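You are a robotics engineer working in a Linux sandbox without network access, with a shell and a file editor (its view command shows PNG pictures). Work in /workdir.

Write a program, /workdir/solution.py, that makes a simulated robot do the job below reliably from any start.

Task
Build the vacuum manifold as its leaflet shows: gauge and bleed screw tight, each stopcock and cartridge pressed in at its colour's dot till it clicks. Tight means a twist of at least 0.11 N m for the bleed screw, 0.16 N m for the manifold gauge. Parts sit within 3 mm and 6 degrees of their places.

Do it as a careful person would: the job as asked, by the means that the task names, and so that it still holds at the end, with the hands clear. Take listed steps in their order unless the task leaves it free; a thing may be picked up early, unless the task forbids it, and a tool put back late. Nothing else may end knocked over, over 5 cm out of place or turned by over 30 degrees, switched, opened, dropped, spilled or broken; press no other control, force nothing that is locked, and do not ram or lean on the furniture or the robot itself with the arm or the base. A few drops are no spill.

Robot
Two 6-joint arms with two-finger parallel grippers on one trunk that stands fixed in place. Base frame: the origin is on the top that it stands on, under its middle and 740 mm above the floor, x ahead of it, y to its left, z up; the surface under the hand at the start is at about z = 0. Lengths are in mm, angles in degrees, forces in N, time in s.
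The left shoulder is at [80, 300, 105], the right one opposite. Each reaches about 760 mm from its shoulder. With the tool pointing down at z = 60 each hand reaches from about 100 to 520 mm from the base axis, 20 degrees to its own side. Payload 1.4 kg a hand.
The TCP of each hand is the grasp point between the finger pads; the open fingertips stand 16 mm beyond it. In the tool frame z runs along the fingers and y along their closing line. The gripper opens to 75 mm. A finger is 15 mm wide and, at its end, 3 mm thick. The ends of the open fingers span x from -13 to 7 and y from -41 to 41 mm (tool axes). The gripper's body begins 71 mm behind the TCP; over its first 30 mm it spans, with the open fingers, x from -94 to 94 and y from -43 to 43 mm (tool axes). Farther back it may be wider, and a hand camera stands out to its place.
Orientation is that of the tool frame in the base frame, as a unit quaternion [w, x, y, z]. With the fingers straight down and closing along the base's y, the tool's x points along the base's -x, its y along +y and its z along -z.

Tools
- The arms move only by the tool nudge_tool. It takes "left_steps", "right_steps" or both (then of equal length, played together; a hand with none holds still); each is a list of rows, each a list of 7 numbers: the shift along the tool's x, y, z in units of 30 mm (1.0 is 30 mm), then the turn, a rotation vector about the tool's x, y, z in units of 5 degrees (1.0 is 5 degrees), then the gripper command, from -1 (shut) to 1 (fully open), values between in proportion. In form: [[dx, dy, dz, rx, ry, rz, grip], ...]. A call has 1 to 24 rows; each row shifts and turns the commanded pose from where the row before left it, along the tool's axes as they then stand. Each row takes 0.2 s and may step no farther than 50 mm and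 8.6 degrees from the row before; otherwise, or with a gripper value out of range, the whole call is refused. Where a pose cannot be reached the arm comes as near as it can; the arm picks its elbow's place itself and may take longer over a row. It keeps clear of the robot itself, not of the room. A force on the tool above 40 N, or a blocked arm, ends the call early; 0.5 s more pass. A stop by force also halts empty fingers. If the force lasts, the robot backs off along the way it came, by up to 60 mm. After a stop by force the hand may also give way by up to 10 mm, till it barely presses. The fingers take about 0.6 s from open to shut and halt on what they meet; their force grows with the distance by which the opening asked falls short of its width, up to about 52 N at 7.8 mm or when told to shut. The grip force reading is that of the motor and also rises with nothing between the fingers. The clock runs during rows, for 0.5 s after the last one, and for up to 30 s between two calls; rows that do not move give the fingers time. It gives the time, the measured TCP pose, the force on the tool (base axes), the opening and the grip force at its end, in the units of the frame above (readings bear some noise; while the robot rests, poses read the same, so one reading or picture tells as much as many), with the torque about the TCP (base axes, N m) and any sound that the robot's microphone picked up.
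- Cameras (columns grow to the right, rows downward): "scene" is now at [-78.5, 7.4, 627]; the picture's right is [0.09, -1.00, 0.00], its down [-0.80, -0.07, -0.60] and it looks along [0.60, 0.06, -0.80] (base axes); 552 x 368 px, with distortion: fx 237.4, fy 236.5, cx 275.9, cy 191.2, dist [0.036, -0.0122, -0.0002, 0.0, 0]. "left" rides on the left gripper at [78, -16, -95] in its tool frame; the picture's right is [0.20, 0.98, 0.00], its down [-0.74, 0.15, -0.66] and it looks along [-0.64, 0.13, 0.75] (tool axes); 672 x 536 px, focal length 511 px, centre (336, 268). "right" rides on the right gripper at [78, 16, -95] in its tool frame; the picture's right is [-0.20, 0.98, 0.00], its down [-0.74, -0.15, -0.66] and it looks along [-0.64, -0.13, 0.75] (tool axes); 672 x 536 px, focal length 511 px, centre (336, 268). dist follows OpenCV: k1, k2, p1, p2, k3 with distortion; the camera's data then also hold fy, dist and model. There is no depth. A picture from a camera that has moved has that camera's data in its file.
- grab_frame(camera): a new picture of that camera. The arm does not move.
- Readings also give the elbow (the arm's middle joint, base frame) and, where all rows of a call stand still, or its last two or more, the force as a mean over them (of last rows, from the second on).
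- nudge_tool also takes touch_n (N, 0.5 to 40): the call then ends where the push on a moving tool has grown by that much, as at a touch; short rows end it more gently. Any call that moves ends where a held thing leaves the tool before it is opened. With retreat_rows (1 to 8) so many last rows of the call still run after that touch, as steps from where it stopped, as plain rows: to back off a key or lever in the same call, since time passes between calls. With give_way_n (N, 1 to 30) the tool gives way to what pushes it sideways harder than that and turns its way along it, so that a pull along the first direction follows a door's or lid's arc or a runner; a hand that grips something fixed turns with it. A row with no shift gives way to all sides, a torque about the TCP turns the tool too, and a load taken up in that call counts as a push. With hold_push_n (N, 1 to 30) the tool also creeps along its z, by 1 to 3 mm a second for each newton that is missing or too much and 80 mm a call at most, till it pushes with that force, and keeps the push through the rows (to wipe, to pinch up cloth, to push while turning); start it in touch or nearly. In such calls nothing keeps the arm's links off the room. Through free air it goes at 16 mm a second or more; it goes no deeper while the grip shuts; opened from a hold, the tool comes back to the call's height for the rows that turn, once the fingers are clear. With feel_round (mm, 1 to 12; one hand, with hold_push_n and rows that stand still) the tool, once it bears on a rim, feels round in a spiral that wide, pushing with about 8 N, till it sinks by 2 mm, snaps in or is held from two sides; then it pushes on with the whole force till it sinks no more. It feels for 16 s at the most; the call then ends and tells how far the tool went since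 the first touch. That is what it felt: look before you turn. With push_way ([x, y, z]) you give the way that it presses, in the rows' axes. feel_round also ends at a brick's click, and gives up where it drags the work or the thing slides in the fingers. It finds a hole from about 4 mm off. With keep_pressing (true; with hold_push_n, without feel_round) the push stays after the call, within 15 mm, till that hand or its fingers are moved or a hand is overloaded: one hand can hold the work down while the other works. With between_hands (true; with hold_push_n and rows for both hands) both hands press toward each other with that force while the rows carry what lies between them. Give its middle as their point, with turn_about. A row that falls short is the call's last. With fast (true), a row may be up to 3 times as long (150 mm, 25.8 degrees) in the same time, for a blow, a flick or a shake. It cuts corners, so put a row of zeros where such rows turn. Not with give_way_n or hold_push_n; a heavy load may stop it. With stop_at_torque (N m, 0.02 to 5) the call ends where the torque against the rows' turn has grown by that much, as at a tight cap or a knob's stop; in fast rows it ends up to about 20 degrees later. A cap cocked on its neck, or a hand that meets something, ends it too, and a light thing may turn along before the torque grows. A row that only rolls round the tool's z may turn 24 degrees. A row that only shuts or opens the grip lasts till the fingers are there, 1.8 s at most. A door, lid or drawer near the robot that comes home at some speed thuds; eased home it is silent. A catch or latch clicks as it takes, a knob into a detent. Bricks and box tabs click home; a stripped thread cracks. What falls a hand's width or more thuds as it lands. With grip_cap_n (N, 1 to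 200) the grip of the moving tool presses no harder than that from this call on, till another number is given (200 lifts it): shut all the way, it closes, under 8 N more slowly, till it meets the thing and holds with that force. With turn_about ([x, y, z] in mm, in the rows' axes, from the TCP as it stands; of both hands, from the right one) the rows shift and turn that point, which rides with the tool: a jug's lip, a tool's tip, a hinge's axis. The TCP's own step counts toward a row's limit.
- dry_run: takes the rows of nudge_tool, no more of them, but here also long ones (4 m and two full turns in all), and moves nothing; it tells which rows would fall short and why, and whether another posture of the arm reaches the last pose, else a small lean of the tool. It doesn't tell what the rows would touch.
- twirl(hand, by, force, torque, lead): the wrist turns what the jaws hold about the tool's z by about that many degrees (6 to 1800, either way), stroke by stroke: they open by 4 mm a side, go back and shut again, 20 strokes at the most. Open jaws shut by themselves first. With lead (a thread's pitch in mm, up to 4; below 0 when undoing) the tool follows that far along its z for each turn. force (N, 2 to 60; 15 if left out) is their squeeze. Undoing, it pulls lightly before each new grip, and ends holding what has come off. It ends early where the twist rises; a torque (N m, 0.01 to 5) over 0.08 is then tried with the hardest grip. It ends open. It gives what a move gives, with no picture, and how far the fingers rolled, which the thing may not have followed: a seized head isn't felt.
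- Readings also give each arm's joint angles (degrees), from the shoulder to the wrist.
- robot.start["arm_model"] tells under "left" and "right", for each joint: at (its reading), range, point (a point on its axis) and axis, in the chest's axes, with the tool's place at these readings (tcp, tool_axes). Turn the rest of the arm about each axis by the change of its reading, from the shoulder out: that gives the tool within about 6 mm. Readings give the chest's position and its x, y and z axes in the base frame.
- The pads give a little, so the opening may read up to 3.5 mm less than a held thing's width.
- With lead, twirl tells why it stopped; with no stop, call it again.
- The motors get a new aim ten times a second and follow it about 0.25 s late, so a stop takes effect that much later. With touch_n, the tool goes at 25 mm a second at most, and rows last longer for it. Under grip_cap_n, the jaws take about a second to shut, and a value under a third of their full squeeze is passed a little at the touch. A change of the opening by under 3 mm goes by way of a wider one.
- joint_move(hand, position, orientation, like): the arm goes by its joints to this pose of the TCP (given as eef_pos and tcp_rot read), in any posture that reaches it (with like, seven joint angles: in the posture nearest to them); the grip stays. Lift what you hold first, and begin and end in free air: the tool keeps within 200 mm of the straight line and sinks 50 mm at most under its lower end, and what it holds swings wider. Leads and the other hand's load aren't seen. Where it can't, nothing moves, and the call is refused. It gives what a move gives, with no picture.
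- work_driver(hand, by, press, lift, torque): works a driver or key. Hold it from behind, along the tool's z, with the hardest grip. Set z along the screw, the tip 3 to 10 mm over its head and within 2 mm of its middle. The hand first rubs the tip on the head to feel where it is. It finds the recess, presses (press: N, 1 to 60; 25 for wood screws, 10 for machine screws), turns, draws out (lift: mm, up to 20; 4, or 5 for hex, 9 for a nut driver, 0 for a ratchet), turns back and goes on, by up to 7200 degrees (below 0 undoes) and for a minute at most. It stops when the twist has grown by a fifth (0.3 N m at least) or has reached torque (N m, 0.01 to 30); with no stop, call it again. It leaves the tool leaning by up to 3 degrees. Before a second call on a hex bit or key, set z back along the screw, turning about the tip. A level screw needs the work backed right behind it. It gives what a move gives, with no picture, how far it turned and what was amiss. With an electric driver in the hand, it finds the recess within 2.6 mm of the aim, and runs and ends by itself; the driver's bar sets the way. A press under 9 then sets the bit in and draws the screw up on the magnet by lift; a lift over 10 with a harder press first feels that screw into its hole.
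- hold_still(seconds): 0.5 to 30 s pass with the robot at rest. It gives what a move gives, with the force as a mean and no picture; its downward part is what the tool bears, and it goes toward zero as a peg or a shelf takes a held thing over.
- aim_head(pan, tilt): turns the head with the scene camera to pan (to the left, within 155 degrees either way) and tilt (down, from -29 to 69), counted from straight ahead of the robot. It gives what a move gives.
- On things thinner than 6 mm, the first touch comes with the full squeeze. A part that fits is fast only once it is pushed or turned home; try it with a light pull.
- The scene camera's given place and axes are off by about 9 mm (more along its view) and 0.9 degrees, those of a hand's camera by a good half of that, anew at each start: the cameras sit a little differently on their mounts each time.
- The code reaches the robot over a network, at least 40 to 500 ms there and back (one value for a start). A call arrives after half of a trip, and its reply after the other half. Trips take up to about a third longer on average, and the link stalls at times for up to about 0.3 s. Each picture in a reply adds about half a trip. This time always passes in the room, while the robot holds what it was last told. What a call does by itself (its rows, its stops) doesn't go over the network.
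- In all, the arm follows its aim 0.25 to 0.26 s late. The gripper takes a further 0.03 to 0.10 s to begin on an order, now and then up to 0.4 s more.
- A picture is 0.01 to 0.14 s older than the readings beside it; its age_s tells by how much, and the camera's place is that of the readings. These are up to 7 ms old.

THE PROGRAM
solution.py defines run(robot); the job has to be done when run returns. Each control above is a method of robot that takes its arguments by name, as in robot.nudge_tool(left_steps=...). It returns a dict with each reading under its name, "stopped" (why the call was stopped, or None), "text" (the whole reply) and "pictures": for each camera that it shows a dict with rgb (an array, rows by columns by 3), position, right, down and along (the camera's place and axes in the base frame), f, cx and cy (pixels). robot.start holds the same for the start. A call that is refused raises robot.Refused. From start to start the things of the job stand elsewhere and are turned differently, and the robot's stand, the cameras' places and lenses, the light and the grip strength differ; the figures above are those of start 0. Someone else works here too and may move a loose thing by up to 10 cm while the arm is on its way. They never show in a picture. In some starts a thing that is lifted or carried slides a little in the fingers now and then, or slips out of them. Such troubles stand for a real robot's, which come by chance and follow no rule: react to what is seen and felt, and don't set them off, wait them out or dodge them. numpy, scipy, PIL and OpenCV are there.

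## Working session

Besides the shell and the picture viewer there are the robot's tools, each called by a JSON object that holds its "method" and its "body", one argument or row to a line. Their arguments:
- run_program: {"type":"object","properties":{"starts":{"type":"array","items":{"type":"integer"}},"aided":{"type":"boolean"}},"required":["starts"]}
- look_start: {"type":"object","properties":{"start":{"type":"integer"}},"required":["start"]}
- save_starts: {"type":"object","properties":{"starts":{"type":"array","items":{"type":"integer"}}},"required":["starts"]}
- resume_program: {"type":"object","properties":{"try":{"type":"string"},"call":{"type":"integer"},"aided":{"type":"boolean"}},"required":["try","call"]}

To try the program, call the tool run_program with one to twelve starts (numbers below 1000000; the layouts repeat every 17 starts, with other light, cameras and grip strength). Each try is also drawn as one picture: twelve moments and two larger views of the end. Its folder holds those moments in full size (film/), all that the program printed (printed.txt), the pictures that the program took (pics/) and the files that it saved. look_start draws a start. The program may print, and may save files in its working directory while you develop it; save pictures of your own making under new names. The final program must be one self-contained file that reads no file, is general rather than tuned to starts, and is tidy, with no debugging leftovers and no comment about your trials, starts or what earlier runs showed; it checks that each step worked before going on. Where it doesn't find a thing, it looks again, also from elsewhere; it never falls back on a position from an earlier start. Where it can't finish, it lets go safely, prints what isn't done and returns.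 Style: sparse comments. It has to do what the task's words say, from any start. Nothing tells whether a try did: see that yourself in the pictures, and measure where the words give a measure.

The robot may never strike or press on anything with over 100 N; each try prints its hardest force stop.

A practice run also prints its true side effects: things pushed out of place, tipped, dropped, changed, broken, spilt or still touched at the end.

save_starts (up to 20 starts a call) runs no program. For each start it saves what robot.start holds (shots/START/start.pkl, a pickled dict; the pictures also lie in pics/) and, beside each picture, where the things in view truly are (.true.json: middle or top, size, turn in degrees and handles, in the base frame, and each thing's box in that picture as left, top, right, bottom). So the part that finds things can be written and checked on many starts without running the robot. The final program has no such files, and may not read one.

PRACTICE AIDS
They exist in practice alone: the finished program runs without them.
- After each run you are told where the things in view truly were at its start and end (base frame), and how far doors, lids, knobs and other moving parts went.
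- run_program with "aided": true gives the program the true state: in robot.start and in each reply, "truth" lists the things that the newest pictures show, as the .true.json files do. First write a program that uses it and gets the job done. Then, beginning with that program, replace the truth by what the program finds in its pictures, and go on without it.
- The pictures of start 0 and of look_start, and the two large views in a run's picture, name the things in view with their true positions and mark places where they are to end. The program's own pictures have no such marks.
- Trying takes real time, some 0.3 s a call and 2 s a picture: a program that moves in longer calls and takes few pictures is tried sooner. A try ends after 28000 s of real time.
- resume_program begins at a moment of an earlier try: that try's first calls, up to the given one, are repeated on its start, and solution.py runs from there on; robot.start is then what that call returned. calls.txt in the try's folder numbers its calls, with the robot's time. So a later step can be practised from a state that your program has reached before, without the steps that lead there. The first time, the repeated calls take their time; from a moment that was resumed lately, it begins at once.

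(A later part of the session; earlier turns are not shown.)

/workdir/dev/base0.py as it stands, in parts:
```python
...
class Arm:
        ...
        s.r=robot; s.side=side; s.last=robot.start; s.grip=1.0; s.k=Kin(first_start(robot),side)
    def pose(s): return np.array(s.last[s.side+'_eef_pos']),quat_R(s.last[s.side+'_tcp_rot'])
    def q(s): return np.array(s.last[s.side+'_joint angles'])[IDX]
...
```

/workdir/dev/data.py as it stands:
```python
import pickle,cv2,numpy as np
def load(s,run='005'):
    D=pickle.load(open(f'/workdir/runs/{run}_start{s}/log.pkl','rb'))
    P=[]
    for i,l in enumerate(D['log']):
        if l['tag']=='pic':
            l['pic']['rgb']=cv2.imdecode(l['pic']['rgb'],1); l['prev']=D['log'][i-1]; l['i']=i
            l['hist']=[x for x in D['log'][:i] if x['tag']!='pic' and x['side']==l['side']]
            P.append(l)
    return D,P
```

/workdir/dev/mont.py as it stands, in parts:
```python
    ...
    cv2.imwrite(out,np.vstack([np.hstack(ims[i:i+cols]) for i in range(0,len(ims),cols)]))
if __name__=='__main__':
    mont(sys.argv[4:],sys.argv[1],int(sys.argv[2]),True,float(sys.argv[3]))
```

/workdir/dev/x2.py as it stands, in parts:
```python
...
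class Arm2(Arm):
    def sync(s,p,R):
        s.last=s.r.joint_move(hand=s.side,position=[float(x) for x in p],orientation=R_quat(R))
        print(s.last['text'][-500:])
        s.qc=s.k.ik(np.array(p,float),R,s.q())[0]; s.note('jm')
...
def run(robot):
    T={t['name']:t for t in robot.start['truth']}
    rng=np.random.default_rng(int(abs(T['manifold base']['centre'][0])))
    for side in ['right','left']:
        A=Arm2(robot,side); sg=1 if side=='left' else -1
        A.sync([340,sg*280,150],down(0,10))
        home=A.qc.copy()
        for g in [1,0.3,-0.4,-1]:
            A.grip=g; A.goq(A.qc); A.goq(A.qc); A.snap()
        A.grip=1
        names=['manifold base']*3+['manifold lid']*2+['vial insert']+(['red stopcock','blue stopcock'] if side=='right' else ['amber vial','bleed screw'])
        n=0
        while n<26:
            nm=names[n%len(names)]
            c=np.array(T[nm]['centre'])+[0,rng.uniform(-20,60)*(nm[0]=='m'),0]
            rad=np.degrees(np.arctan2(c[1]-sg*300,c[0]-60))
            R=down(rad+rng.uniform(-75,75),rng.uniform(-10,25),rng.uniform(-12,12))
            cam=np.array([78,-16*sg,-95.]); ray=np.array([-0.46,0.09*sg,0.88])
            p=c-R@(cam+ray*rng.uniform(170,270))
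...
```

View /workdir/v/a.png

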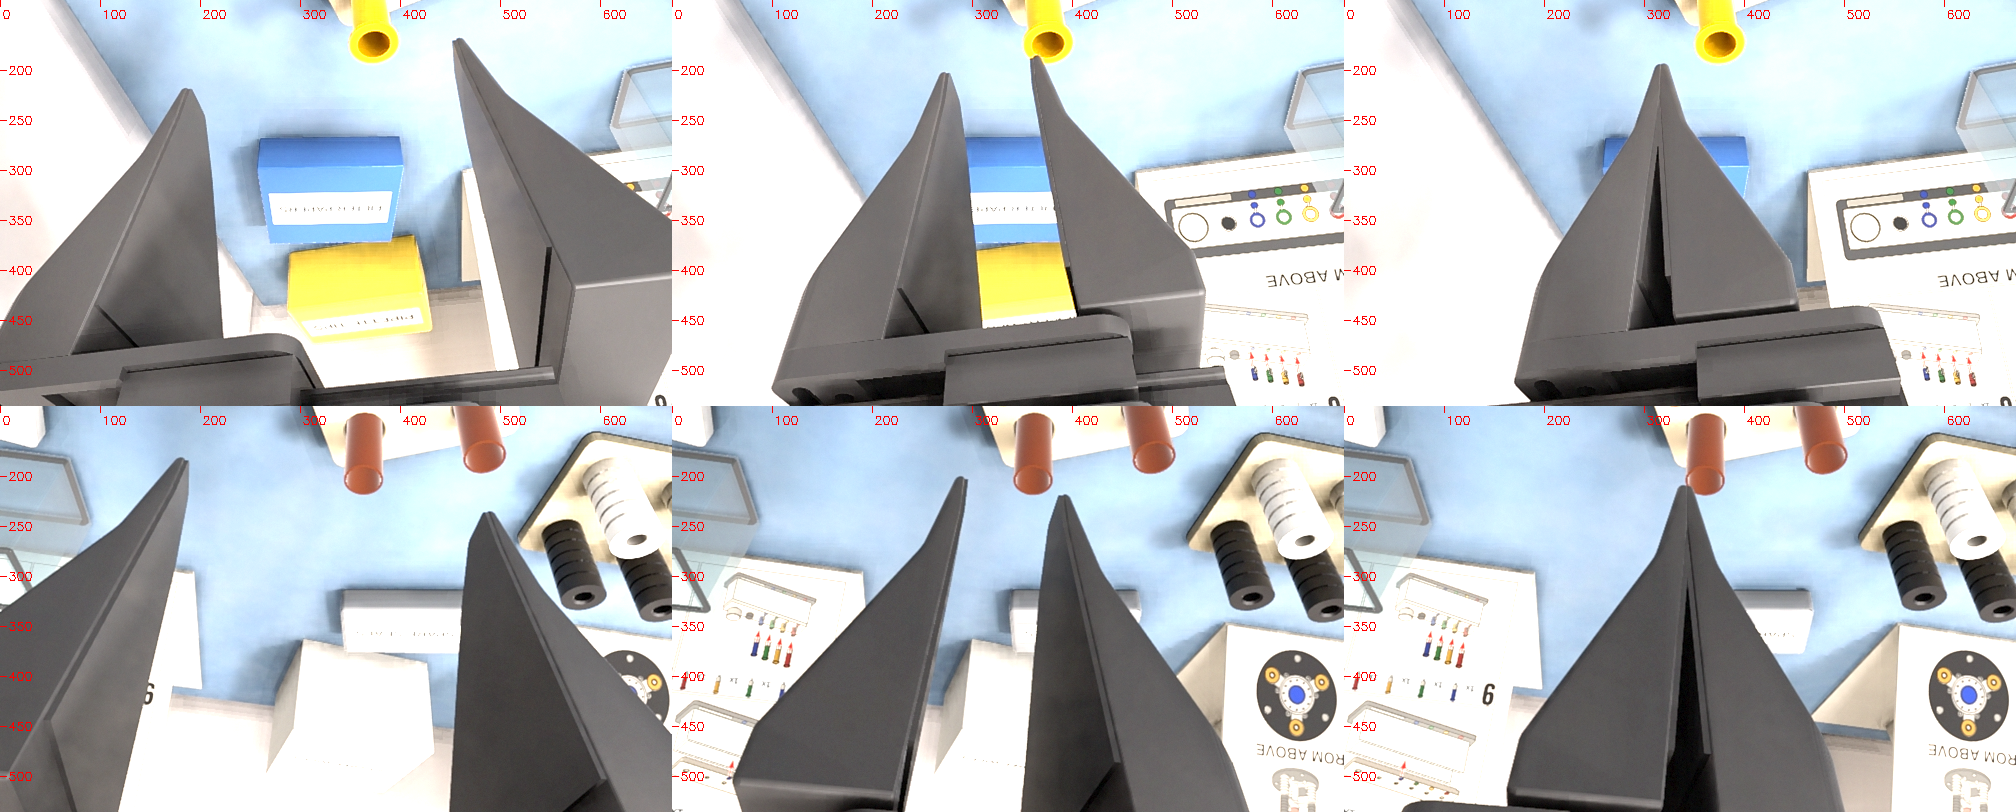

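```bash
cd /workdir && mkdir -p src && cat > src/a_geo.py <<'EOF'
import numpy as np
import cv2
from scipy.spatial.transform import Rotation

X, Y, Z = np.eye(3)
DEG = np.pi / 180


# ---------------------------------------------------------------- geometry

def unit(v):
    v = np.asarray(v, float)
    return v / np.maximum(np.linalg.norm(v, axis=-1, keepdims=True), 1e-12)


def norm(v):
    return float(np.linalg.norm(v))


def rot(v):
    """Rotation matrix of a rotation vector in degrees."""
    return cv2.Rodrigues(np.asarray(v, float) * DEG)[0]


def rotvec(R):
    return Rotation.from_matrix(R).as_rotvec(degrees=True)


def skew(v):
    return np.array([[0, -v[2], v[1]], [v[2], 0, -v[0]], [-v[1], v[0], 0.]])


def wrap(angle, period=360.):
    return (angle + period / 2) % period - period / 2


class Pose:
    def __init__(self, p=(0, 0, 0), R=None):
        self.p = np.array(p, float)
        self.R = np.eye(3) if R is None else np.array(R, float)

    def __matmul__(self, other):
        if isinstance(other, Pose):
            return Pose(self.R @ other.p + self.p, self.R @ other.R)
        return np.asarray(other, float) @ self.R.T + self.p

    def inv(self):
        return Pose(-self.R.T @ self.p, self.R.T)

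    def moved(self, d):
        """Shifted by d[:3] and turned by d[3:] about its own origin, in the outer axes."""
        return Pose(self.p + d[:3], rot(d[3:]) @ self.R if len(d) > 3 else self.R)

    def minus(self, other):
        return np.r_[self.p - other.p, rotvec(self.R @ other.R.T)]

    @property
    def yaw(self):
        return np.arctan2(self.R[1, 0], self.R[0, 0]) / DEG

    @property
    def tilt(self):
        return np.arccos(np.clip(self.R[2, 2], -1, 1)) / DEG


def flat(x, y, z=0., yaw=0.):
    return Pose([x, y, z], rot([0, 0, yaw]))


def shift_twist(r):
    """Maps a small motion about one point to the same motion about a point r from it."""
    A = np.eye(6)
    A[:3, 3:] = -skew(r) * DEG
    return A


def turn_twist(R):
    return np.kron(np.eye(2), R)


def hand_axes(yaw, pitch=0.):
    """Fingers down, leaning by pitch towards the heading yaw; the camera is behind."""
    return rot([0, 0, yaw]) @ rot([0, -pitch, 0]) @ np.diag([-1., 1, -1])

EOF
cat > src/c_vision.py <<'EOF'

# ---------------------------------------------------------------- shapes

def outline(x, y, lx, ly, r, step):
    """Points, outward normals and spacing round a rounded rectangle or a circle."""
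    pts, out = [], []
    for k in range(4):
        n, t = rot([0, 0, 90 * k]).T[:2]
        a, b = (lx / 2, ly / 2) if k % 2 == 0 else (ly / 2, lx / 2)
        count = int(round(2 * (b - r) / step))
        for s in (np.arange(count) + .5) / max(count, 1):
            pts.append(n * a + t * (b - r) * (2 * s - 1))
            out.append(n)
        count = max(int(round(1.57 * r / step)), 4 if a == b == r else 2) if r else 0
        for s in (np.arange(count) + .5) / max(count, 1) * np.pi / 2:
            out.append(n * np.cos(s) + t * np.sin(s))
            pts.append(n * (a - r) + t * (b - r) + out[-1] * r)
    return np.array(pts) + [x, y, 0], np.array(out)


class Shape:
    """The edges of a thing with the colours on their two sides, and the solids that hide what is behind."""
    RIM, MARK, LIMB, LINE = range(4)

    def __init__(self):
        self.edges = {}
        self.solids = []

    def add(self, kind, pts, a, b, inner, outer=None, weight=1., owner=-1, radius=0., crease=0.):
        n = len(pts)
        new = dict(kind=kind, weight=weight, owner=owner, radius=radius, crease=crease)
        new = {k: np.full(n, v) for k, v in new.items()}
        for k, v in dict(p=pts, a=a, b=b, inner=inner, outer=(-1, -1, -1) if outer is None else outer).items():
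            new[k] = np.broadcast_to(np.asarray(v, float), (n, 3))
        for k, v in new.items():
            self.edges[k] = np.concatenate([self.edges[k], v]) if k in self.edges else v

    def solid(self, kind, data, colour):
        self.solids.append((kind, data, np.array(colour, float)))
        return len(self.solids) - 1

    def box(self, x, y, lx, ly, z0, z1, colour):
        normals = np.vstack([np.eye(3), -np.eye(3)])
        return self.solid('hull', (normals, np.array([x + lx / 2, y + ly / 2, z1, lx / 2 - x, ly / 2 - y, -z0])), colour)

    def slab(self, x, y, lx, ly, r, z0, z1, colour, top=1., foot=.5, crease=.5, step=4.):
        own = self.box(x, y, lx, ly, z0, z1, colour)
        pts, out = outline(x, y, lx, ly, r, step)
        if top:
            self.add(self.RIM, pts + Z * z1, Z, out, colour, weight=top, owner=own, crease=crease)
        if foot:
            self.add(self.RIM, pts + Z * z0, -Z, out, colour, weight=foot, owner=own)

    def drum(self, r, z0, z1, colour, top=1., foot=1., limb=1., crease=0., step=2., x=0., y=0.):
        own = self.solid('drum', (x, y, r, z0, z1), colour)
        pts, out = outline(x, y, 2 * r, 2 * r, r, step)
        if top:
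            self.add(self.RIM, pts + Z * z1, Z, out, colour, weight=top, owner=own, crease=crease)
        if foot:
            self.add(self.RIM, pts + Z * z0, -Z, out, colour, weight=foot, owner=own)
        count = max(1, int((z1 - z0) / step))
        axis = np.array([[x, y, z0 + (z1 - z0) * (i + .5) / count] for i in range(count)])
        for side in (1, -1) if limb else ():
            self.add(self.LIMB, axis, Z * side, Z, colour, weight=limb, owner=own, radius=r)
        return own

    def mark(self, x, y, lx, ly, r, z, inner, outer, weight=1., step=2.5):
        pts, out = outline(x, y, lx, ly, r, step)
        self.add(self.MARK, pts + Z * z, Z, out, inner, outer, weight)

    def disc(self, x, y, r, z, inner, outer, weight=1.):
        self.mark(x, y, 2 * r, 2 * r, r, z, inner, outer, weight)

    def band(self, r, z, below, above, weight=1., step=2.):
        pts, out = outline(0, 0, 2 * r, 2 * r, r, step)
        self.add(self.MARK, pts + Z * z, out, Z, below, above, weight)

    def hits(self, origin, rays):
        """Distance along each ray to each solid, and whether it enters by the top."""
        for kind, data, colour in self.solids:
            if kind == 'hull':
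                normals, offsets = data
            else:
                normals, offsets = np.array([Z, -Z]), np.array([data[4], -data[3]])
            slope = rays @ normals.T
            slope[np.abs(slope) < 1e-9] = 1e-9
            t = (offsets - normals @ origin) / slope
            enter = np.where(slope < 0, t, -np.inf).max(1)
            leave = np.where(slope > 0, t, np.inf).min(1)
            if kind == 'drum':
                o = origin[:2] - data[:2]
                a = np.maximum((rays[:, :2] ** 2).sum(1), 1e-12)
                b = rays[:, :2] @ o
                disc = b * b - a * (o @ o - data[2] ** 2)
                root = np.sqrt(np.maximum(disc, 0))
                enter = np.maximum(enter, (-b - root) / a)
                leave = np.where(disc > 0, np.minimum(leave, (-b + root) / a), -np.inf)
            yield np.where((enter < leave) & (enter > 0), enter, np.inf), colour


# ---------------------------------------------------------------- pictures

def shade(rgb):
    return np.log(np.asarray(rgb, np.float32) + 14)


def contrast(d):
    """A difference of shades with brightness counting less than hue."""
    return d - .55 * d.mean(-1, keepdims=True)


class Picture:
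    def __init__(self, data, pose):
        self.rgb = np.ascontiguousarray(data['rgb']).astype(np.float32)
        self.pose = pose
        self.f = np.array([data['f'], data.get('fy', data['f'])])
        self.c = np.array([data['cx'], data['cy']]) - .5
        self.dist = np.array(data.get('dist', np.zeros(5)), float)
        self.size = np.array(self.rgb.shape[1::-1])
        self.blurs = {}

    def blurred(self, sigma):
        if sigma not in self.blurs:
            self.blurs[sigma] = contrast(shade(cv2.GaussianBlur(self.rgb, (0, 0), sigma)))
        return self.blurs[sigma]

    def project(self, pts):
        c = (np.asarray(pts, float) - self.pose.p) @ self.pose.R
        xy = c[..., :2] / np.maximum(c[..., 2:], 1.)
        r2 = np.minimum((xy ** 2).sum(-1, keepdims=True), 3.)
        return xy * (1 + self.dist[0] * r2 + self.dist[1] * r2 * r2) * self.f + self.c

    def rays(self, uv):
        xy = seen = (np.asarray(uv, float) - self.c) / self.f
        for _ in range(4):
            r2 = (xy ** 2).sum(-1, keepdims=True)
            xy = seen / (1 + self.dist[0] * r2 + self.dist[1] * r2 * r2)
        return unit(np.concatenate([xy, np.ones_like(xy[..., :1])], -1) @ self.pose.R.T)

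    def on_plane(self, uv, z):
        d = self.rays(uv)
        return self.pose.p + d * (z - self.pose.p[2]) / np.minimum(d[..., 2:], -1e-3)

    def inside(self, uv, margin=3):
        return ((uv > margin) & (uv < self.size - 1 - margin)).all(-1)

    def flow(self, pts, centre):
        """Pixel motion of the points for a small motion about the centre: n by 2 by 6."""
        uv = self.project(pts)
        shift = np.stack([self.project(pts + .01 * e) - uv for e in np.eye(3)], -1) / .01
        turn = np.stack([np.cross(e, pts - centre) for e in np.eye(3)], -1) * DEG
        return np.concatenate([shift, shift @ turn], -1)


def lookup(image, uv):
    shape = uv.shape[:-1]
    uv = uv.reshape(shape[0], -1, 2).astype(np.float32)
    return cv2.remap(image, uv, None, cv2.INTER_LINEAR, borderMode=cv2.BORDER_REPLICATE).reshape(shape + (-1,))


class Edges:
    """The edge points of a shape that a picture should show, given the other things in the scene."""

    def __init__(self, pic, shape, pose, scene, limit=None):
        e = shape.edges
        eye = pose.inv() @ pic.pose.p
        p, a, b, kind = e['p'].copy(), e['a'], e['b'].copy(), e['kind']
        limb, line, rim = kind == Shape.LIMB, kind == Shape.LINE, kind == Shape.RIM
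        tangent = unit(np.cross(a, b))
        if limb.any():
            to_eye = (eye - p[limb]) * [1, 1, 0]
            c = np.minimum(e['radius'][limb] / np.linalg.norm(to_eye, axis=1), .99)[:, None]
            b[limb] = unit(to_eye) * c + np.cross(a[limb], unit(to_eye)) * np.sqrt(1 - c * c)
            p[limb] += b[limb] * e['radius'][limb, None]
            tangent[limb] = Z
        view = unit(eye - p)
        front_a, front_b = (a * view).sum(1), (b * view).sum(1)
        crease = rim & (front_a > 0) & (front_b > 0)
        keep = np.where(rim, np.maximum(front_a, front_b) > 0, limb | line | (front_a > .15))
        weight = e['weight'] * np.where(crease, e['crease'] * (np.minimum(front_a, front_b) > .15), 1)
        outward = np.where((rim & ~crease)[:, None], a + b, b)
        inner, outer = e['inner'].copy(), e['outer'].copy()
        inner[rim & (front_a < .05) | limb] *= .8
        outer[crease] = inner[crease] * .7
        pts = pose @ p
        uv = pic.project(pts)
        along = unit(pic.project(pts + .1 * tangent @ pose.R.T) - uv)
        normal = along[:, ::-1] * [1, -1]
        normal *= np.sign(((pic.project(pts + .1 * outward @ pose.R.T) - uv) * normal).sum(1))[:, None]
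        depth = (pts - pic.pose.p) @ pic.pose.R[:, 2]
        index = np.nonzero(keep & (weight > 0) & pic.inside(uv, 5) & (depth > 30))[0]
        n = len(index)
        reach = np.linalg.norm(pts[index] - pic.pose.p, axis=1)
        rays = pic.rays(np.vstack([uv[index] + s * normal[index] for s in (0, 2.5, -2.5)]))
        hidden, nearest, behind = np.zeros(n, bool), np.full(n, np.inf), np.tile(TABLE, (n, 1)).astype(float)
        for other, at in [(shape, pose)] + [s for s in scene if s[1] is not pose]:
            for i, (t, colour) in enumerate(other.hits(at.inv() @ pic.pose.p, rays @ at.R)):
                t = t.reshape(3, n)
                if at is pose:
                    t = np.where(e['owner'][index] == i, np.inf, t)
                    hidden |= t[0] < reach - 1.5
                else:
                    hidden |= t.min(0) < reach - 3.5
                behind[t[1] < nearest] = colour
                nearest = np.minimum(nearest, t[1])
        outer = np.where(outer[index, :1] < 0, behind, outer[index])
        step = contrast(shade(inner[index]) - shade(outer))
        good = np.nonzero(~hidden & (np.linalg.norm(step, axis=1) > .1))[0]
        if limit and len(good) > limit:
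            good = good[np.linspace(0, len(good) - 1, limit).astype(int)]
        self.index = index = index[good]
        self.pts, self.uv, self.normal = pts[index], uv[index], normal[index]
        self.step, self.weight, self.line = step[good], weight[index], line[index]
        self.inner, self.outer = inner[index], outer[good]
        self.n = len(index)

    def match(self, inside, middle, outside):
        """How well the shades across each edge agree with what is expected there, from 0 to 1."""
        extra = (None,) * (inside.ndim - 2)
        step = self.step[(slice(None),) + extra]
        size = np.linalg.norm(step, axis=-1)
        seen = inside - outside
        along = (seen * step).sum(-1) / size
        cos = along / (np.linalg.norm(seen, axis=-1) + .02)
        score = np.maximum(cos, 0) ** 3 * np.tanh(np.maximum(along, 0) / (.35 * size + .03))
        if self.line.any():
            dip = np.minimum(inside.mean(-1), outside.mean(-1)) - middle.mean(-1)
            score = np.where(self.line[(slice(None),) + extra], np.tanh(np.maximum(dip, 0) / .09), score)
        return score

    def score(self, pic, shifts, scale):
        """Mean agreement for each of many guesses; shifts is points by guesses by 2."""
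        image = pic.blurred(scale * .6)
        uv = self.uv[:, None] + shifts
        across = self.normal[:, None] * np.where(self.line, max(1.5 * scale, self.line_width(pic)), scale)[:, None, None]
        middle = lookup(image, uv) if self.line.any() else None
        score = self.match(lookup(image, uv - across), middle, lookup(image, uv + across))
        return self.weight @ np.where(pic.inside(uv), score, .15) / self.weight.sum()

    def line_width(self, pic):
        return 3.5 * pic.f[0] / np.median(np.linalg.norm(self.pts - pic.pose.p, axis=1))

    def profiles(self, pic, span):
        """Offset along its normal and quality of each candidate edge near each point."""
        gap = int(round(2 * max(self.line_width(pic), 2))) if self.line.any() else 3
        pad = gap + 4
        s = np.arange(-2 * span - pad, 2 * span + pad + 1) / 2
        uv = self.uv[:, None] + s[None, :, None] * self.normal[:, None]
        side = self.normal[:, None, ::-1] * [1, -1]
        rgb = sum(lookup(pic.rgb, uv + k * side) for k in (-1, 0, 1)) / 3
        level = contrast(shade(rgb))

        def cut(a, k):
            return a[:, pad + k:a.shape[1] - pad + k]
        line = self.line[:, None, None]
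        quality = self.match(np.where(line, cut(level, -gap), cut(level, -3)), cut(level, 0),
                             np.where(line, cut(level, gap), cut(level, 3)))
        strength = np.linalg.norm(cut(rgb, -2) - cut(rgb, 2), axis=-1)
        if self.line.any():
            grey = cv2.blur(rgb.mean(-1), (gap // 2 * 2 + 1, 1))
            dark = np.minimum(cut(grey, -gap), cut(grey, gap))
            floor = cv2.blur(np.minimum(rgb.mean(-1), cv2.erode(rgb.mean(-1), np.ones((1, 2 * gap + 1))) + 18), (gap // 2 * 2 + 1, 1))
            strength = np.where(self.line[:, None], np.maximum(dark - cut(grey, 0), 0) * 0 + 300 - cut(floor, 0), strength)
        left, mid, right = strength[:, :-2], strength[:, 1:-1], strength[:, 2:]
        peak = (mid >= left) & (mid > right)
        offset = s[pad + 1:-pad - 1] + .25 * (left - right) / np.where(peak, left - 2 * mid + right, -1)
        return offset, np.where(peak, quality[:, 1:-1], 0)


def search(pic, edges, centre, cov, rng):
    """The small motion that brings the edges onto the picture, sought over the whole spread cov."""
    flow = pic.flow(edges.pts, centre)
    root = np.linalg.cholesky(cov + 1e-9 * np.eye(6))
    basis = flow @ root
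    _, sv, axes = np.linalg.svd(basis.reshape(-1, 6) / np.sqrt(edges.n), full_matrices=False)
    basis = basis @ axes.T
    guesses, spread = np.zeros((1, 6)), np.ones(6) * 1.3
    scales = [s for s in (8, 4.5, 2.5) if sv[0] > s] + [1.5]
    for i, scale in enumerate(scales):
        for count in (3000, 700) if i == 0 and scale > 2 else (600, 400):
            tries = guesses[rng.integers(len(guesses), size=count)] + rng.normal(size=(count, 6)) * spread
            tries[:len(guesses)] = guesses
            value = edges.score(pic, (basis @ tries.T).transpose(0, 2, 1), scale) - .002 * (tries ** 2).sum(1)
            guesses = tries[np.argsort(-value)[:12]]
            spread = np.minimum(.6 * scale / np.maximum(sv, 1e-6), .6)
    return root @ axes.T @ guesses[0]


def fit(pic, shape, pose, cov, scene, rng):
    """Fits a shape to a picture near the expected pose; None if too little of it is in view."""
    def placed(d):
        return pose.moved(d)
    others = [s for s in scene if s[1] is not pose]
    d = np.zeros(6)
    edges = Edges(pic, shape, placed(d), others, 160)
    if edges.n < 12:
        return None
    d = search(pic, edges, pose.p, cov, rng)
    prior = np.linalg.inv(cov + 1e-9 * np.eye(6))
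    for span, sigmas in ((7, (2.5, 2, 1.5, 1.2)), (4, (1.5, 1.1, .8, .7, .7))):
        at = placed(d)
        edges = Edges(pic, shape, at, others)
        if edges.n < 12:
            return None
        offset, quality = edges.profiles(pic, span)
        J = np.einsum('nk,nkj->nj', edges.normal, pic.flow(edges.pts, at.p))
        e, rows = np.zeros(6), np.arange(edges.n)
        for sigma in sigmas:
            miss = offset - (J @ e)[:, None]
            slack = np.where(edges.line, 1.6, 1)[:, None] * sigma
            chance = quality * np.exp(-.5 * (miss / slack) ** 2 / 1.5)
            best = chance.argmax(1)
            found, sure = offset[rows, best], chance[rows, best]
            w = edges.weight * sure / (sure + .08) / (slack[:, 0] / sigma) ** 2
            w = w / np.sqrt(1 + w.sum() / 40) / .6 ** 2
            info, pull = J.T @ (w[:, None] * J), J.T @ (w * found)
            e = np.linalg.solve(info + prior, pull - prior @ d)
        start, d = d, placed(d).moved(e).minus(pose)
    ok = sure > .2
    share = float(edges.weight @ ok / edges.weight.sum())
    return Fit(placed(d), d, info, pull + info @ start, share, int(ok.sum()), float(d @ prior @ d), edges, found, w)


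class Fit:
    def __init__(self, pose, motion, info, pull, share, count, surprise, edges, found, weight):
        self.pose, self.motion, self.info, self.pull = pose, motion, info, pull
        self.share, self.count, self.surprise = share, count, surprise
        self.edges, self.found, self.weight = edges, found, weight
EOF
cat > src/b_arm.py <<'EOF'

# ---------------------------------------------------------------- kinematics

JOINTS = [0, 1, 3, 4, 5, 6]


class Chain:
    """An arm's joints, from the model that the robot gives."""

    def __init__(self, start, side):
        model = start['arm_model'][side]
        chest = np.array(start['chest position'])
        self.at = np.array(model['at'])[JOINTS]
        self.range = np.array(model['range'])[JOINTS]
        self.points = np.array(model['point'])[JOINTS] + chest
        self.axes = unit(np.array(model['axis'])[JOINTS])
        self.tool = Pose(model['tcp'] + chest, Rotation.from_matrix(np.array(model['tool_axes']).T).as_matrix())

    def links(self, q):
        frames, pose = [], Pose()
        for point, axis, angle in zip(self.points, self.axes, q - self.at):
            R = rot(axis * angle)
            pose = pose @ Pose(point - R @ point, R)
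            frames.append(pose)
        return frames

    def forward(self, q):
        return self.links(q)[-1] @ self.tool

    def jacobian(self, q):
        """The tool's pose and its motion (mm, degrees) for each degree of each joint."""
        frames = self.links(q)
        tool = frames[-1] @ self.tool
        points = np.array([f @ p for f, p in zip(frames, self.points)])
        axes = np.array([f.R @ a for f, a in zip(frames, self.axes)])
        return tool, np.vstack([np.cross(axes, tool.p - points).T * DEG, axes.T])

    def inverse(self, goal, q, margin=0., forward=None):
        """Joint angles for a pose, and what is left of the way (mm)."""
        scale = np.array([1, 1, 1, 3.5, 3.5, 3.5])
        for _ in range(40):
            pose, J = self.jacobian(q)
            miss = goal.minus(forward(q) if forward else pose) * scale
            if norm(miss) < .02:
                break
            J = J * scale[:, None]
            step = np.linalg.solve(J.T @ J + .003 * np.eye(6), J.T @ miss)
            step *= min(1, 25 / np.abs(step).max())
            new = np.clip(q + step, self.range[:, 0] + margin, self.range[:, 1] - margin)
            if np.abs(new - q).max() < 1e-3:
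                break
            q = new
        return q, norm(miss)
EOF
cat > dev/t1.py <<'EOF'
import sys,time; sys.path.insert(0,'dev')
from data import *; from mont import mont
for f in ['a_geo','b_arm','c_vision']: exec(open(f'src/{f}.py').read())
TABLE=(95,120,150); WHITE=(232,230,224); GREY=(75,76,78)
np.set_printoptions(precision=2,suppress=True,linewidth=200)
def campose(p): return Pose(p['position'],Rotation.from_matrix(np.array([p['right'],p['down'],p['along']]).T).as_matrix())
def tpose(t,z=0): return flat(t['centre'][0],t['centre'][1],z,t['yaw'])
def rect(pic,pose,z,lx,ly,k=5):
    xs,ys=np.meshgrid(np.arange(-lx,lx,1/k),np.arange(ly,-ly,-1/k))
    a=lookup(pic.rgb,pic.project(pose@np.stack([xs,ys,xs*0+z],-1))).astype(np.uint8)[:,:,::-1].copy()
    for x in range(-lx//10*10+10,lx,10):
        cv2.line(a,((x+lx)*k,0),((x+lx)*k,a.shape[0] if x%50==0 else 8),(0,255,0),1)
        cv2.putText(a,str(x),((x+lx)*k-10,20),0,.4,(0,255,255))
    for y in range(-ly//10*10+10,ly,10):
        cv2.line(a,(0,(ly-y)*k),(a.shape[1] if y==0 else 8,(ly-y)*k),(0,255,0),1); cv2.putText(a,str(y),(10,(ly-y)*k+4),0,.4,(0,255,255))
    return a
if __name__=='__main__':
    D,P=load(3); T={t['name']:t for t in D['start']['truth']}
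    lid=Shape(); lid.slab(0,0,250,58,4,5,17,WHITE,foot=0)
    base=Shape(); base.slab(0,0,268,88,8,0,12,GREY)
    rng=np.random.default_rng(0); ims=[]
    for i,nm,sh,z in [(9,'manifold lid',lid,17),(29,'manifold lid',lid,17),(4,'manifold base',base,12),(4,'manifold base',base,18)]:
        pic=Picture(P[i]['pic'],campose(P[i]['pic'])); po=tpose(T[nm])
        A=shift_twist(po.p-pic.pose.p); cov=A@np.diag([6,6,6,3,3,3.])**2@A.T
        t=time.time(); r=fit(pic,sh,po,cov,[],rng); print(time.time()-t,r.motion,r.share,r.count)
        ims.append(rect(pic,r.pose,z,140,50 if sh is base else 35,6))
    cv2.imwrite('v/a.png',np.vstack(ims))
EOF
python3 dev/t1.py
```

```text
0.5348994731903076 [ 4.77  8.72 -2.59  3.38 -1.47 -1.64] 0.9256198347107438 143
0.45810437202453613 [ 2.6   8.97 -3.51  3.67 -1.33 -1.71] 0.9166666666666666 141
0.4766354560852051 [ 5.74  0.64 -8.91  4.09 -1.82 -1.87] 0.8006756756756757 178
0.5547518730163574 [ 5.93  0.31 -9.09  4.11 -1.89 -1.85] 0.7868852459016393 181
```

View /workdir/v/a.png

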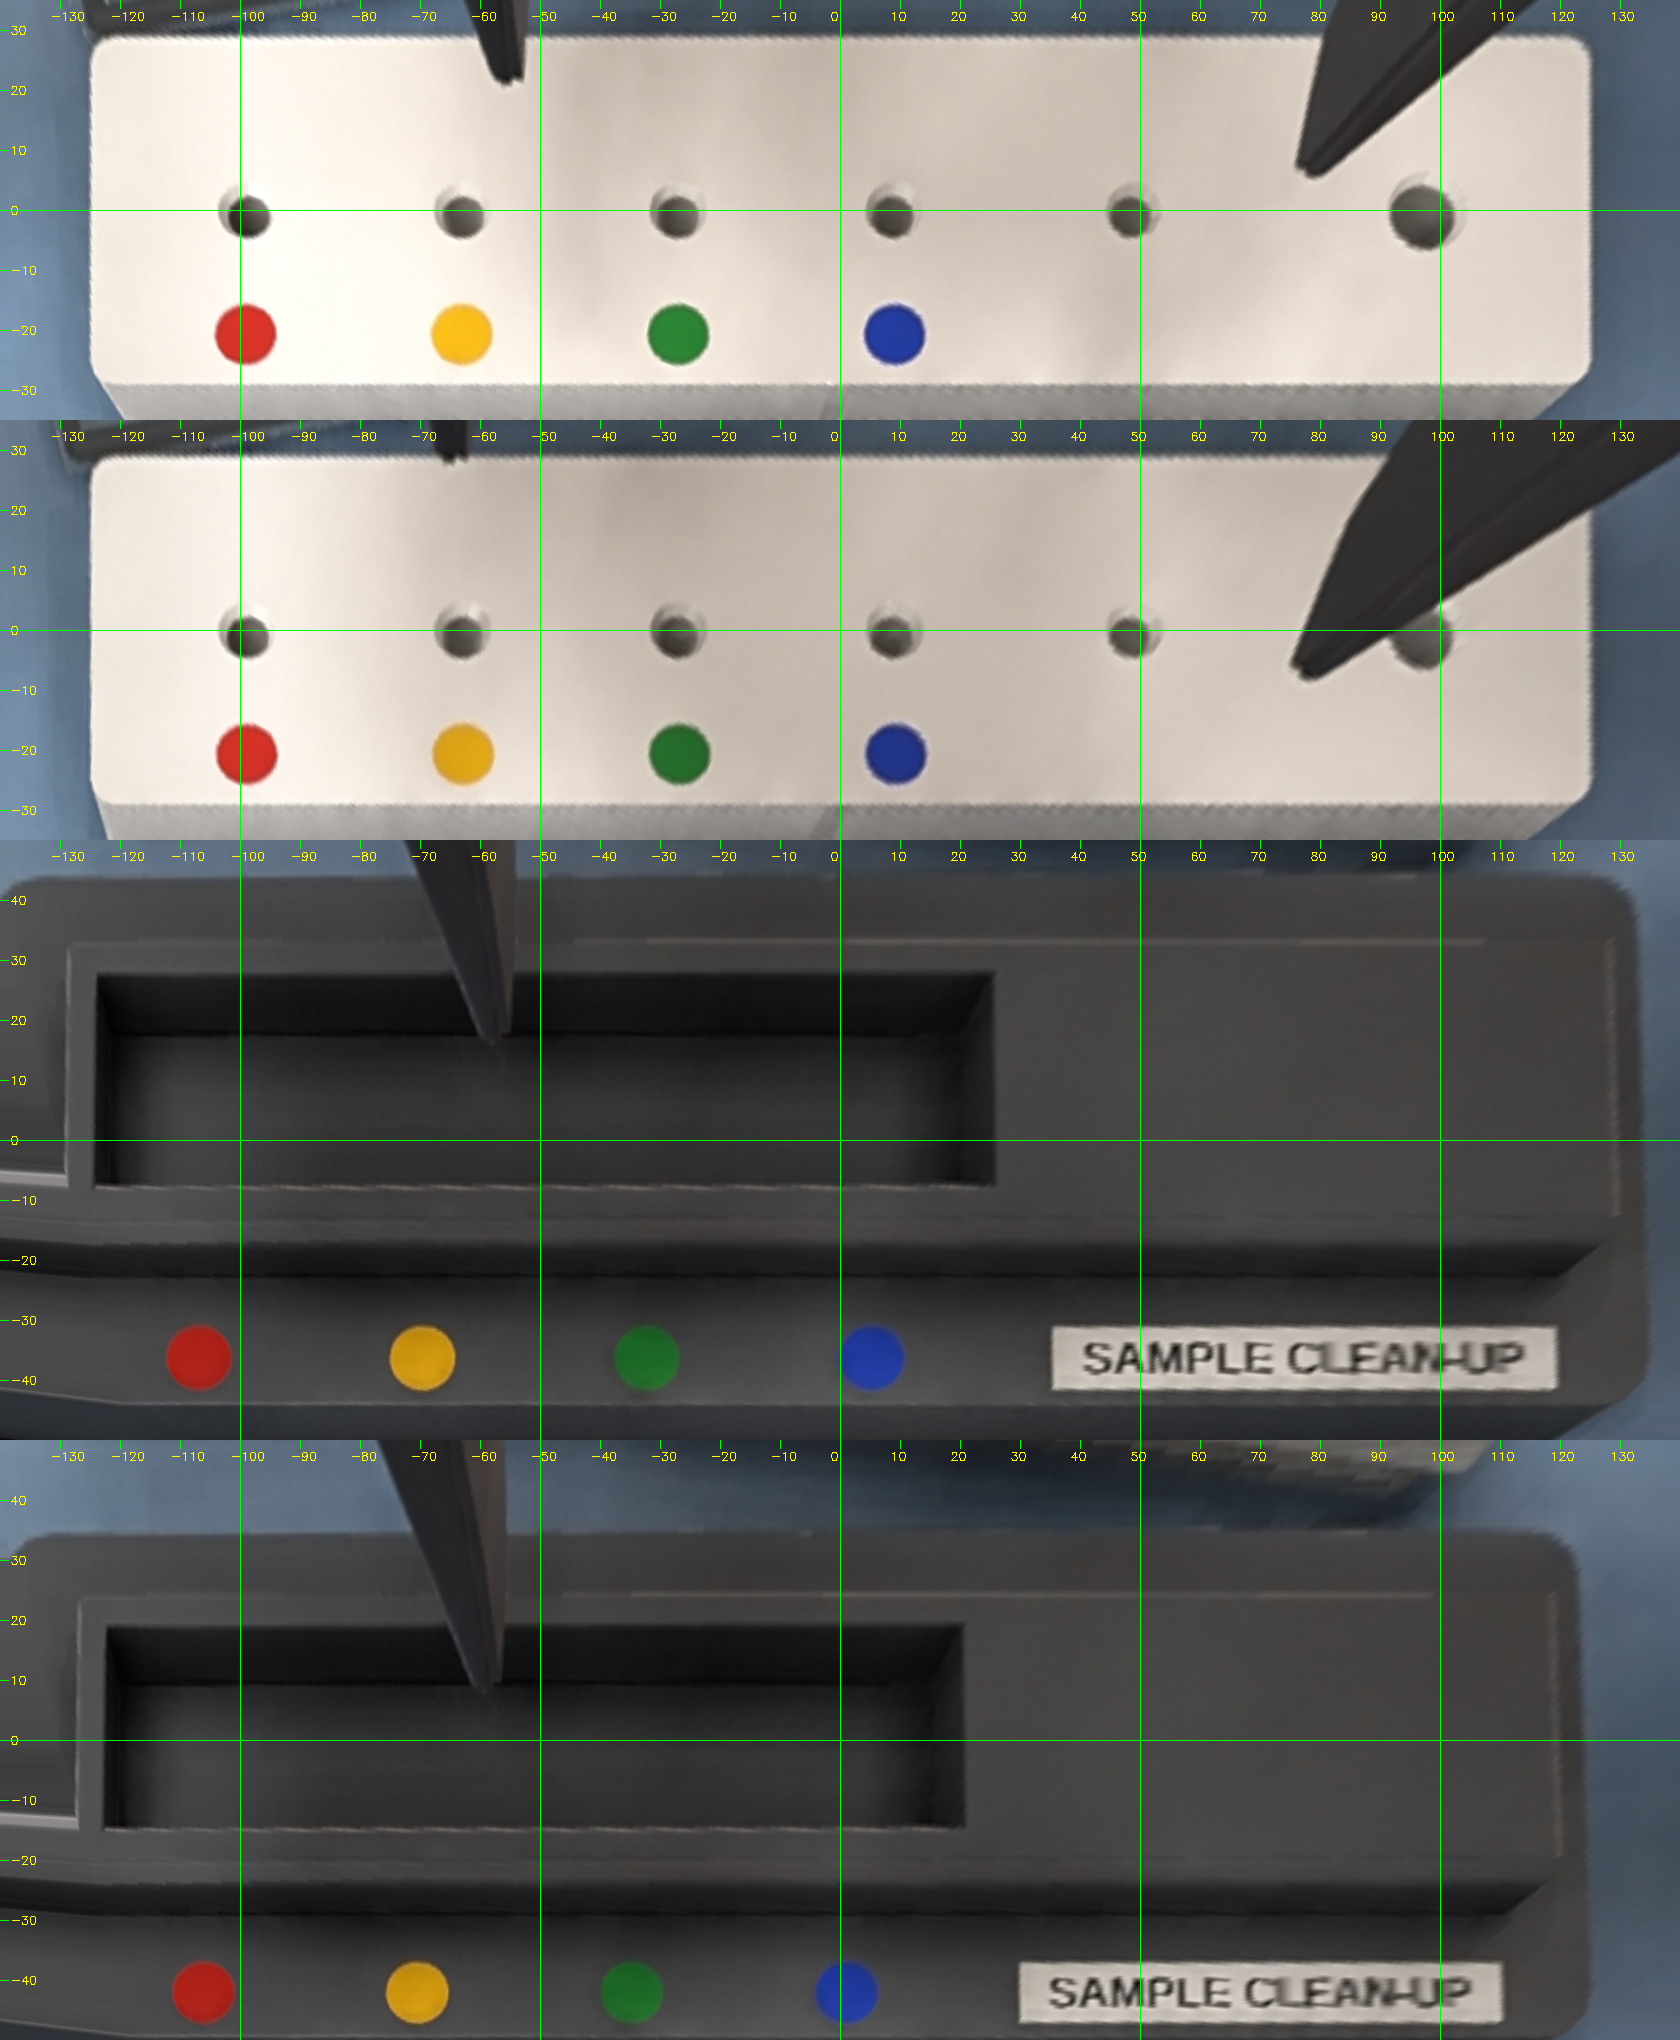

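```bash
cd /workdir && cat > dev/t2.py <<'EOF'
exec(open('dev/t1.py').read().split("if __name__")[0])
from scipy.optimize import least_squares
def nominal(sg):
    return Pose([78,-16*sg,-95],Rotation.from_matrix(np.array([[.2*sg,.98,0],[-.74,.15*sg,-.66],[-.64,.13*sg,.75]]).T).as_matrix())
D,P=load(3)
for i in [0,36]:
    l=P[i]; r=l['prev']['r']; s=l['side']; q=r[s+'_tcp_rot']
    T=Pose(r[s+'_eef_pos'],Rotation.from_quat(q[1:]+q[:1]).as_matrix()); M=T.inv()@campose(l['pic']); print(M.p,M.R.T.round(4).tolist())
    ch=Chain(D['start'],s); Ms=[(ch.forward(l['q']).inv()@campose(l['pic'])) for l in P if l['side']==s]
    print(np.mean([m.p for m in Ms],0),np.std([m.p for m in Ms],0),np.mean([m.R.T for m in Ms],0).round(4).tolist())
# (side, width, finger, name, u, v)
pts=[(-1,74.8,-1,'tip',186,219),(-1,74.8,-1,'far',205,245),(-1,74.8,-1,'kink',143,285),(-1,74.8,-1,'sh',10,437),(-1,74.8,1,'tip',458,169),(-1,74.8,1,'far',454,200),(-1,74.8,1,'kink',505,225),(-1,74.8,1,'root',574,417),
(-1,22.9,-1,'tip',275,203),(-1,22.9,-1,'far',288,233),(-1,22.9,-1,'kink',242,265),(-1,22.9,-1,'sh',140,405),(-1,22.9,1,'tip',362,186),(-1,22.9,1,'kink',393,243),(-1,22.9,1,'root',407,434),(-1,22.9,1,'sh',528,398),
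(-1,0.1,-1,'tip',317,194),(-1,.1,-1,'kink',288,257),(-1,.1,1,'kink',344,252),(-1,.1,-1,'sh',201,393),(-1,.1,1,'sh',447,390),(-1,.1,1,'root',331,447),
(1,75,-1,'tip',184,183),(1,75,-1,'far',188,218),(1,75,-1,'kink',122,246),(1,75,1,'tip',487,237),(1,75,1,'far',469,268),(1,75,1,'kink',532,303),
(1,23.4,-1,'tip',292,201),(1,23.4,-1,'kink',256,266),(1,23.4,-1,'sh',68,467),(1,23.4,1,'tip',391,219),(1,23.4,1,'far',379,250),(1,23.4,1,'kink',427,290),(1,23.4,1,'sh',555,470),(1,23.4,-1,'root',228,512),
(1,.1,1,'tip',341,210),(1,.1,-1,'kink',312,279),(1,.1,1,'kink',371,286),(1,.1,-1,'sh',172,458),(1,.1,1,'sh',466,462),(1,.1,-1,'root',318,528)]
names=['tip','far','kink','sh','root']
def res(x):
    out=[]
    for sg,w,f,n,u,v in pts:
        c=nominal(sg).moved(x[15+(sg>0)*6:21+(sg>0)*6]); p=x[3*names.index(n):][:3]*[1,f,1]+[0,f*w/2,0]
        k=c.inv()@p; out+=list((k[:2]/k[2]*510.7+[336,268]-[u,v])/2)
    return np.r_[out,x[15:]/np.array([3,3,3,.5,.5,.5]*2)]
r=least_squares(res,np.r_[[0,0,16,-10,0,16,0,5,0,0,20,-40,0,0,-60],np.zeros(12)],loss='soft_l1'); print(dict(zip(names,r.x[:15].reshape(5,3))),r.x[15:],r.fun[:-12].reshape(-1,2).T)
EOF
python3 dev/t2.py
```

```text
[ 78.11  15.67 -94.72] [[-0.2028, 0.9792, 0.0002], [-0.7383, -0.1528, -0.6569], [-0.6432, -0.1334, 0.754]]
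[ 78.11  15.33 -94.92] [0.64 0.44 0.25] [[-0.2015, 0.9795, -0.001], [-0.7381, -0.1525, -0.6572], [-0.6438, -0.1317, 0.7537]]
[ 77.53 -16.47 -94.99] [[0.2028, 0.9792, -0.0023], [-0.7381, 0.1513, -0.6575], [-0.6435, 0.135, 0.7534]]
[ 77.37 -16.31 -94.93] [0.26 0.52 0.25] [[0.2039, 0.979, -0.0007], [-0.738, 0.1532, -0.6572], [-0.6432, 0.1345, 0.7538]]
{'tip': array([ 6.53,  0.34, 15.07]), 'far': array([-3.64, -0.8 , 14.82]), 'kink': array([ 5.74,  6.41, -9.24]), 'sh': array([  0.64,  25.22, -47.03]), 'root': array([  7.25,   3.95, -59.32])} [ 2.65  2.82 -7.22 -0.28 -0.19 -0.44 -2.65  0.55  7.22 -0.07  0.2   0.02] [[  0.22  -0.89   0.14   2.65   0.33   0.99   0.48   0.21   0.49   0.64   1.04  -2.49  -0.54  -0.65  -2.08  -4.75  -0.2    1.02  -0.29  -5.48   3.5    0.34  -0.97  -0.83   0.28   0.4   -0.02   2.81
   -0.05  -0.94  12.9   -0.99  -2.33  -1.07  -1.08  -0.13   0.83  -0.63   0.3    0.96  10.74  -0.18]
 [ -1.04  -0.15  -2.04   1.12   0.93   1.94  -0.09   0.1   -0.61  -1.1    0.16  10.06   0.7   -0.25   0.85  -9.05   0.45   0.61  -1.02  12.82  -1.25  -1.81   0.15   0.87   0.51  -1.2   -1.7    3.01
    0.37   0.33 -13.88  -0.49  -0.21   1.09   7.74   2.51   0.12  -1.94  -0.89  -5.35   8.44  -1.7 ]]
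```

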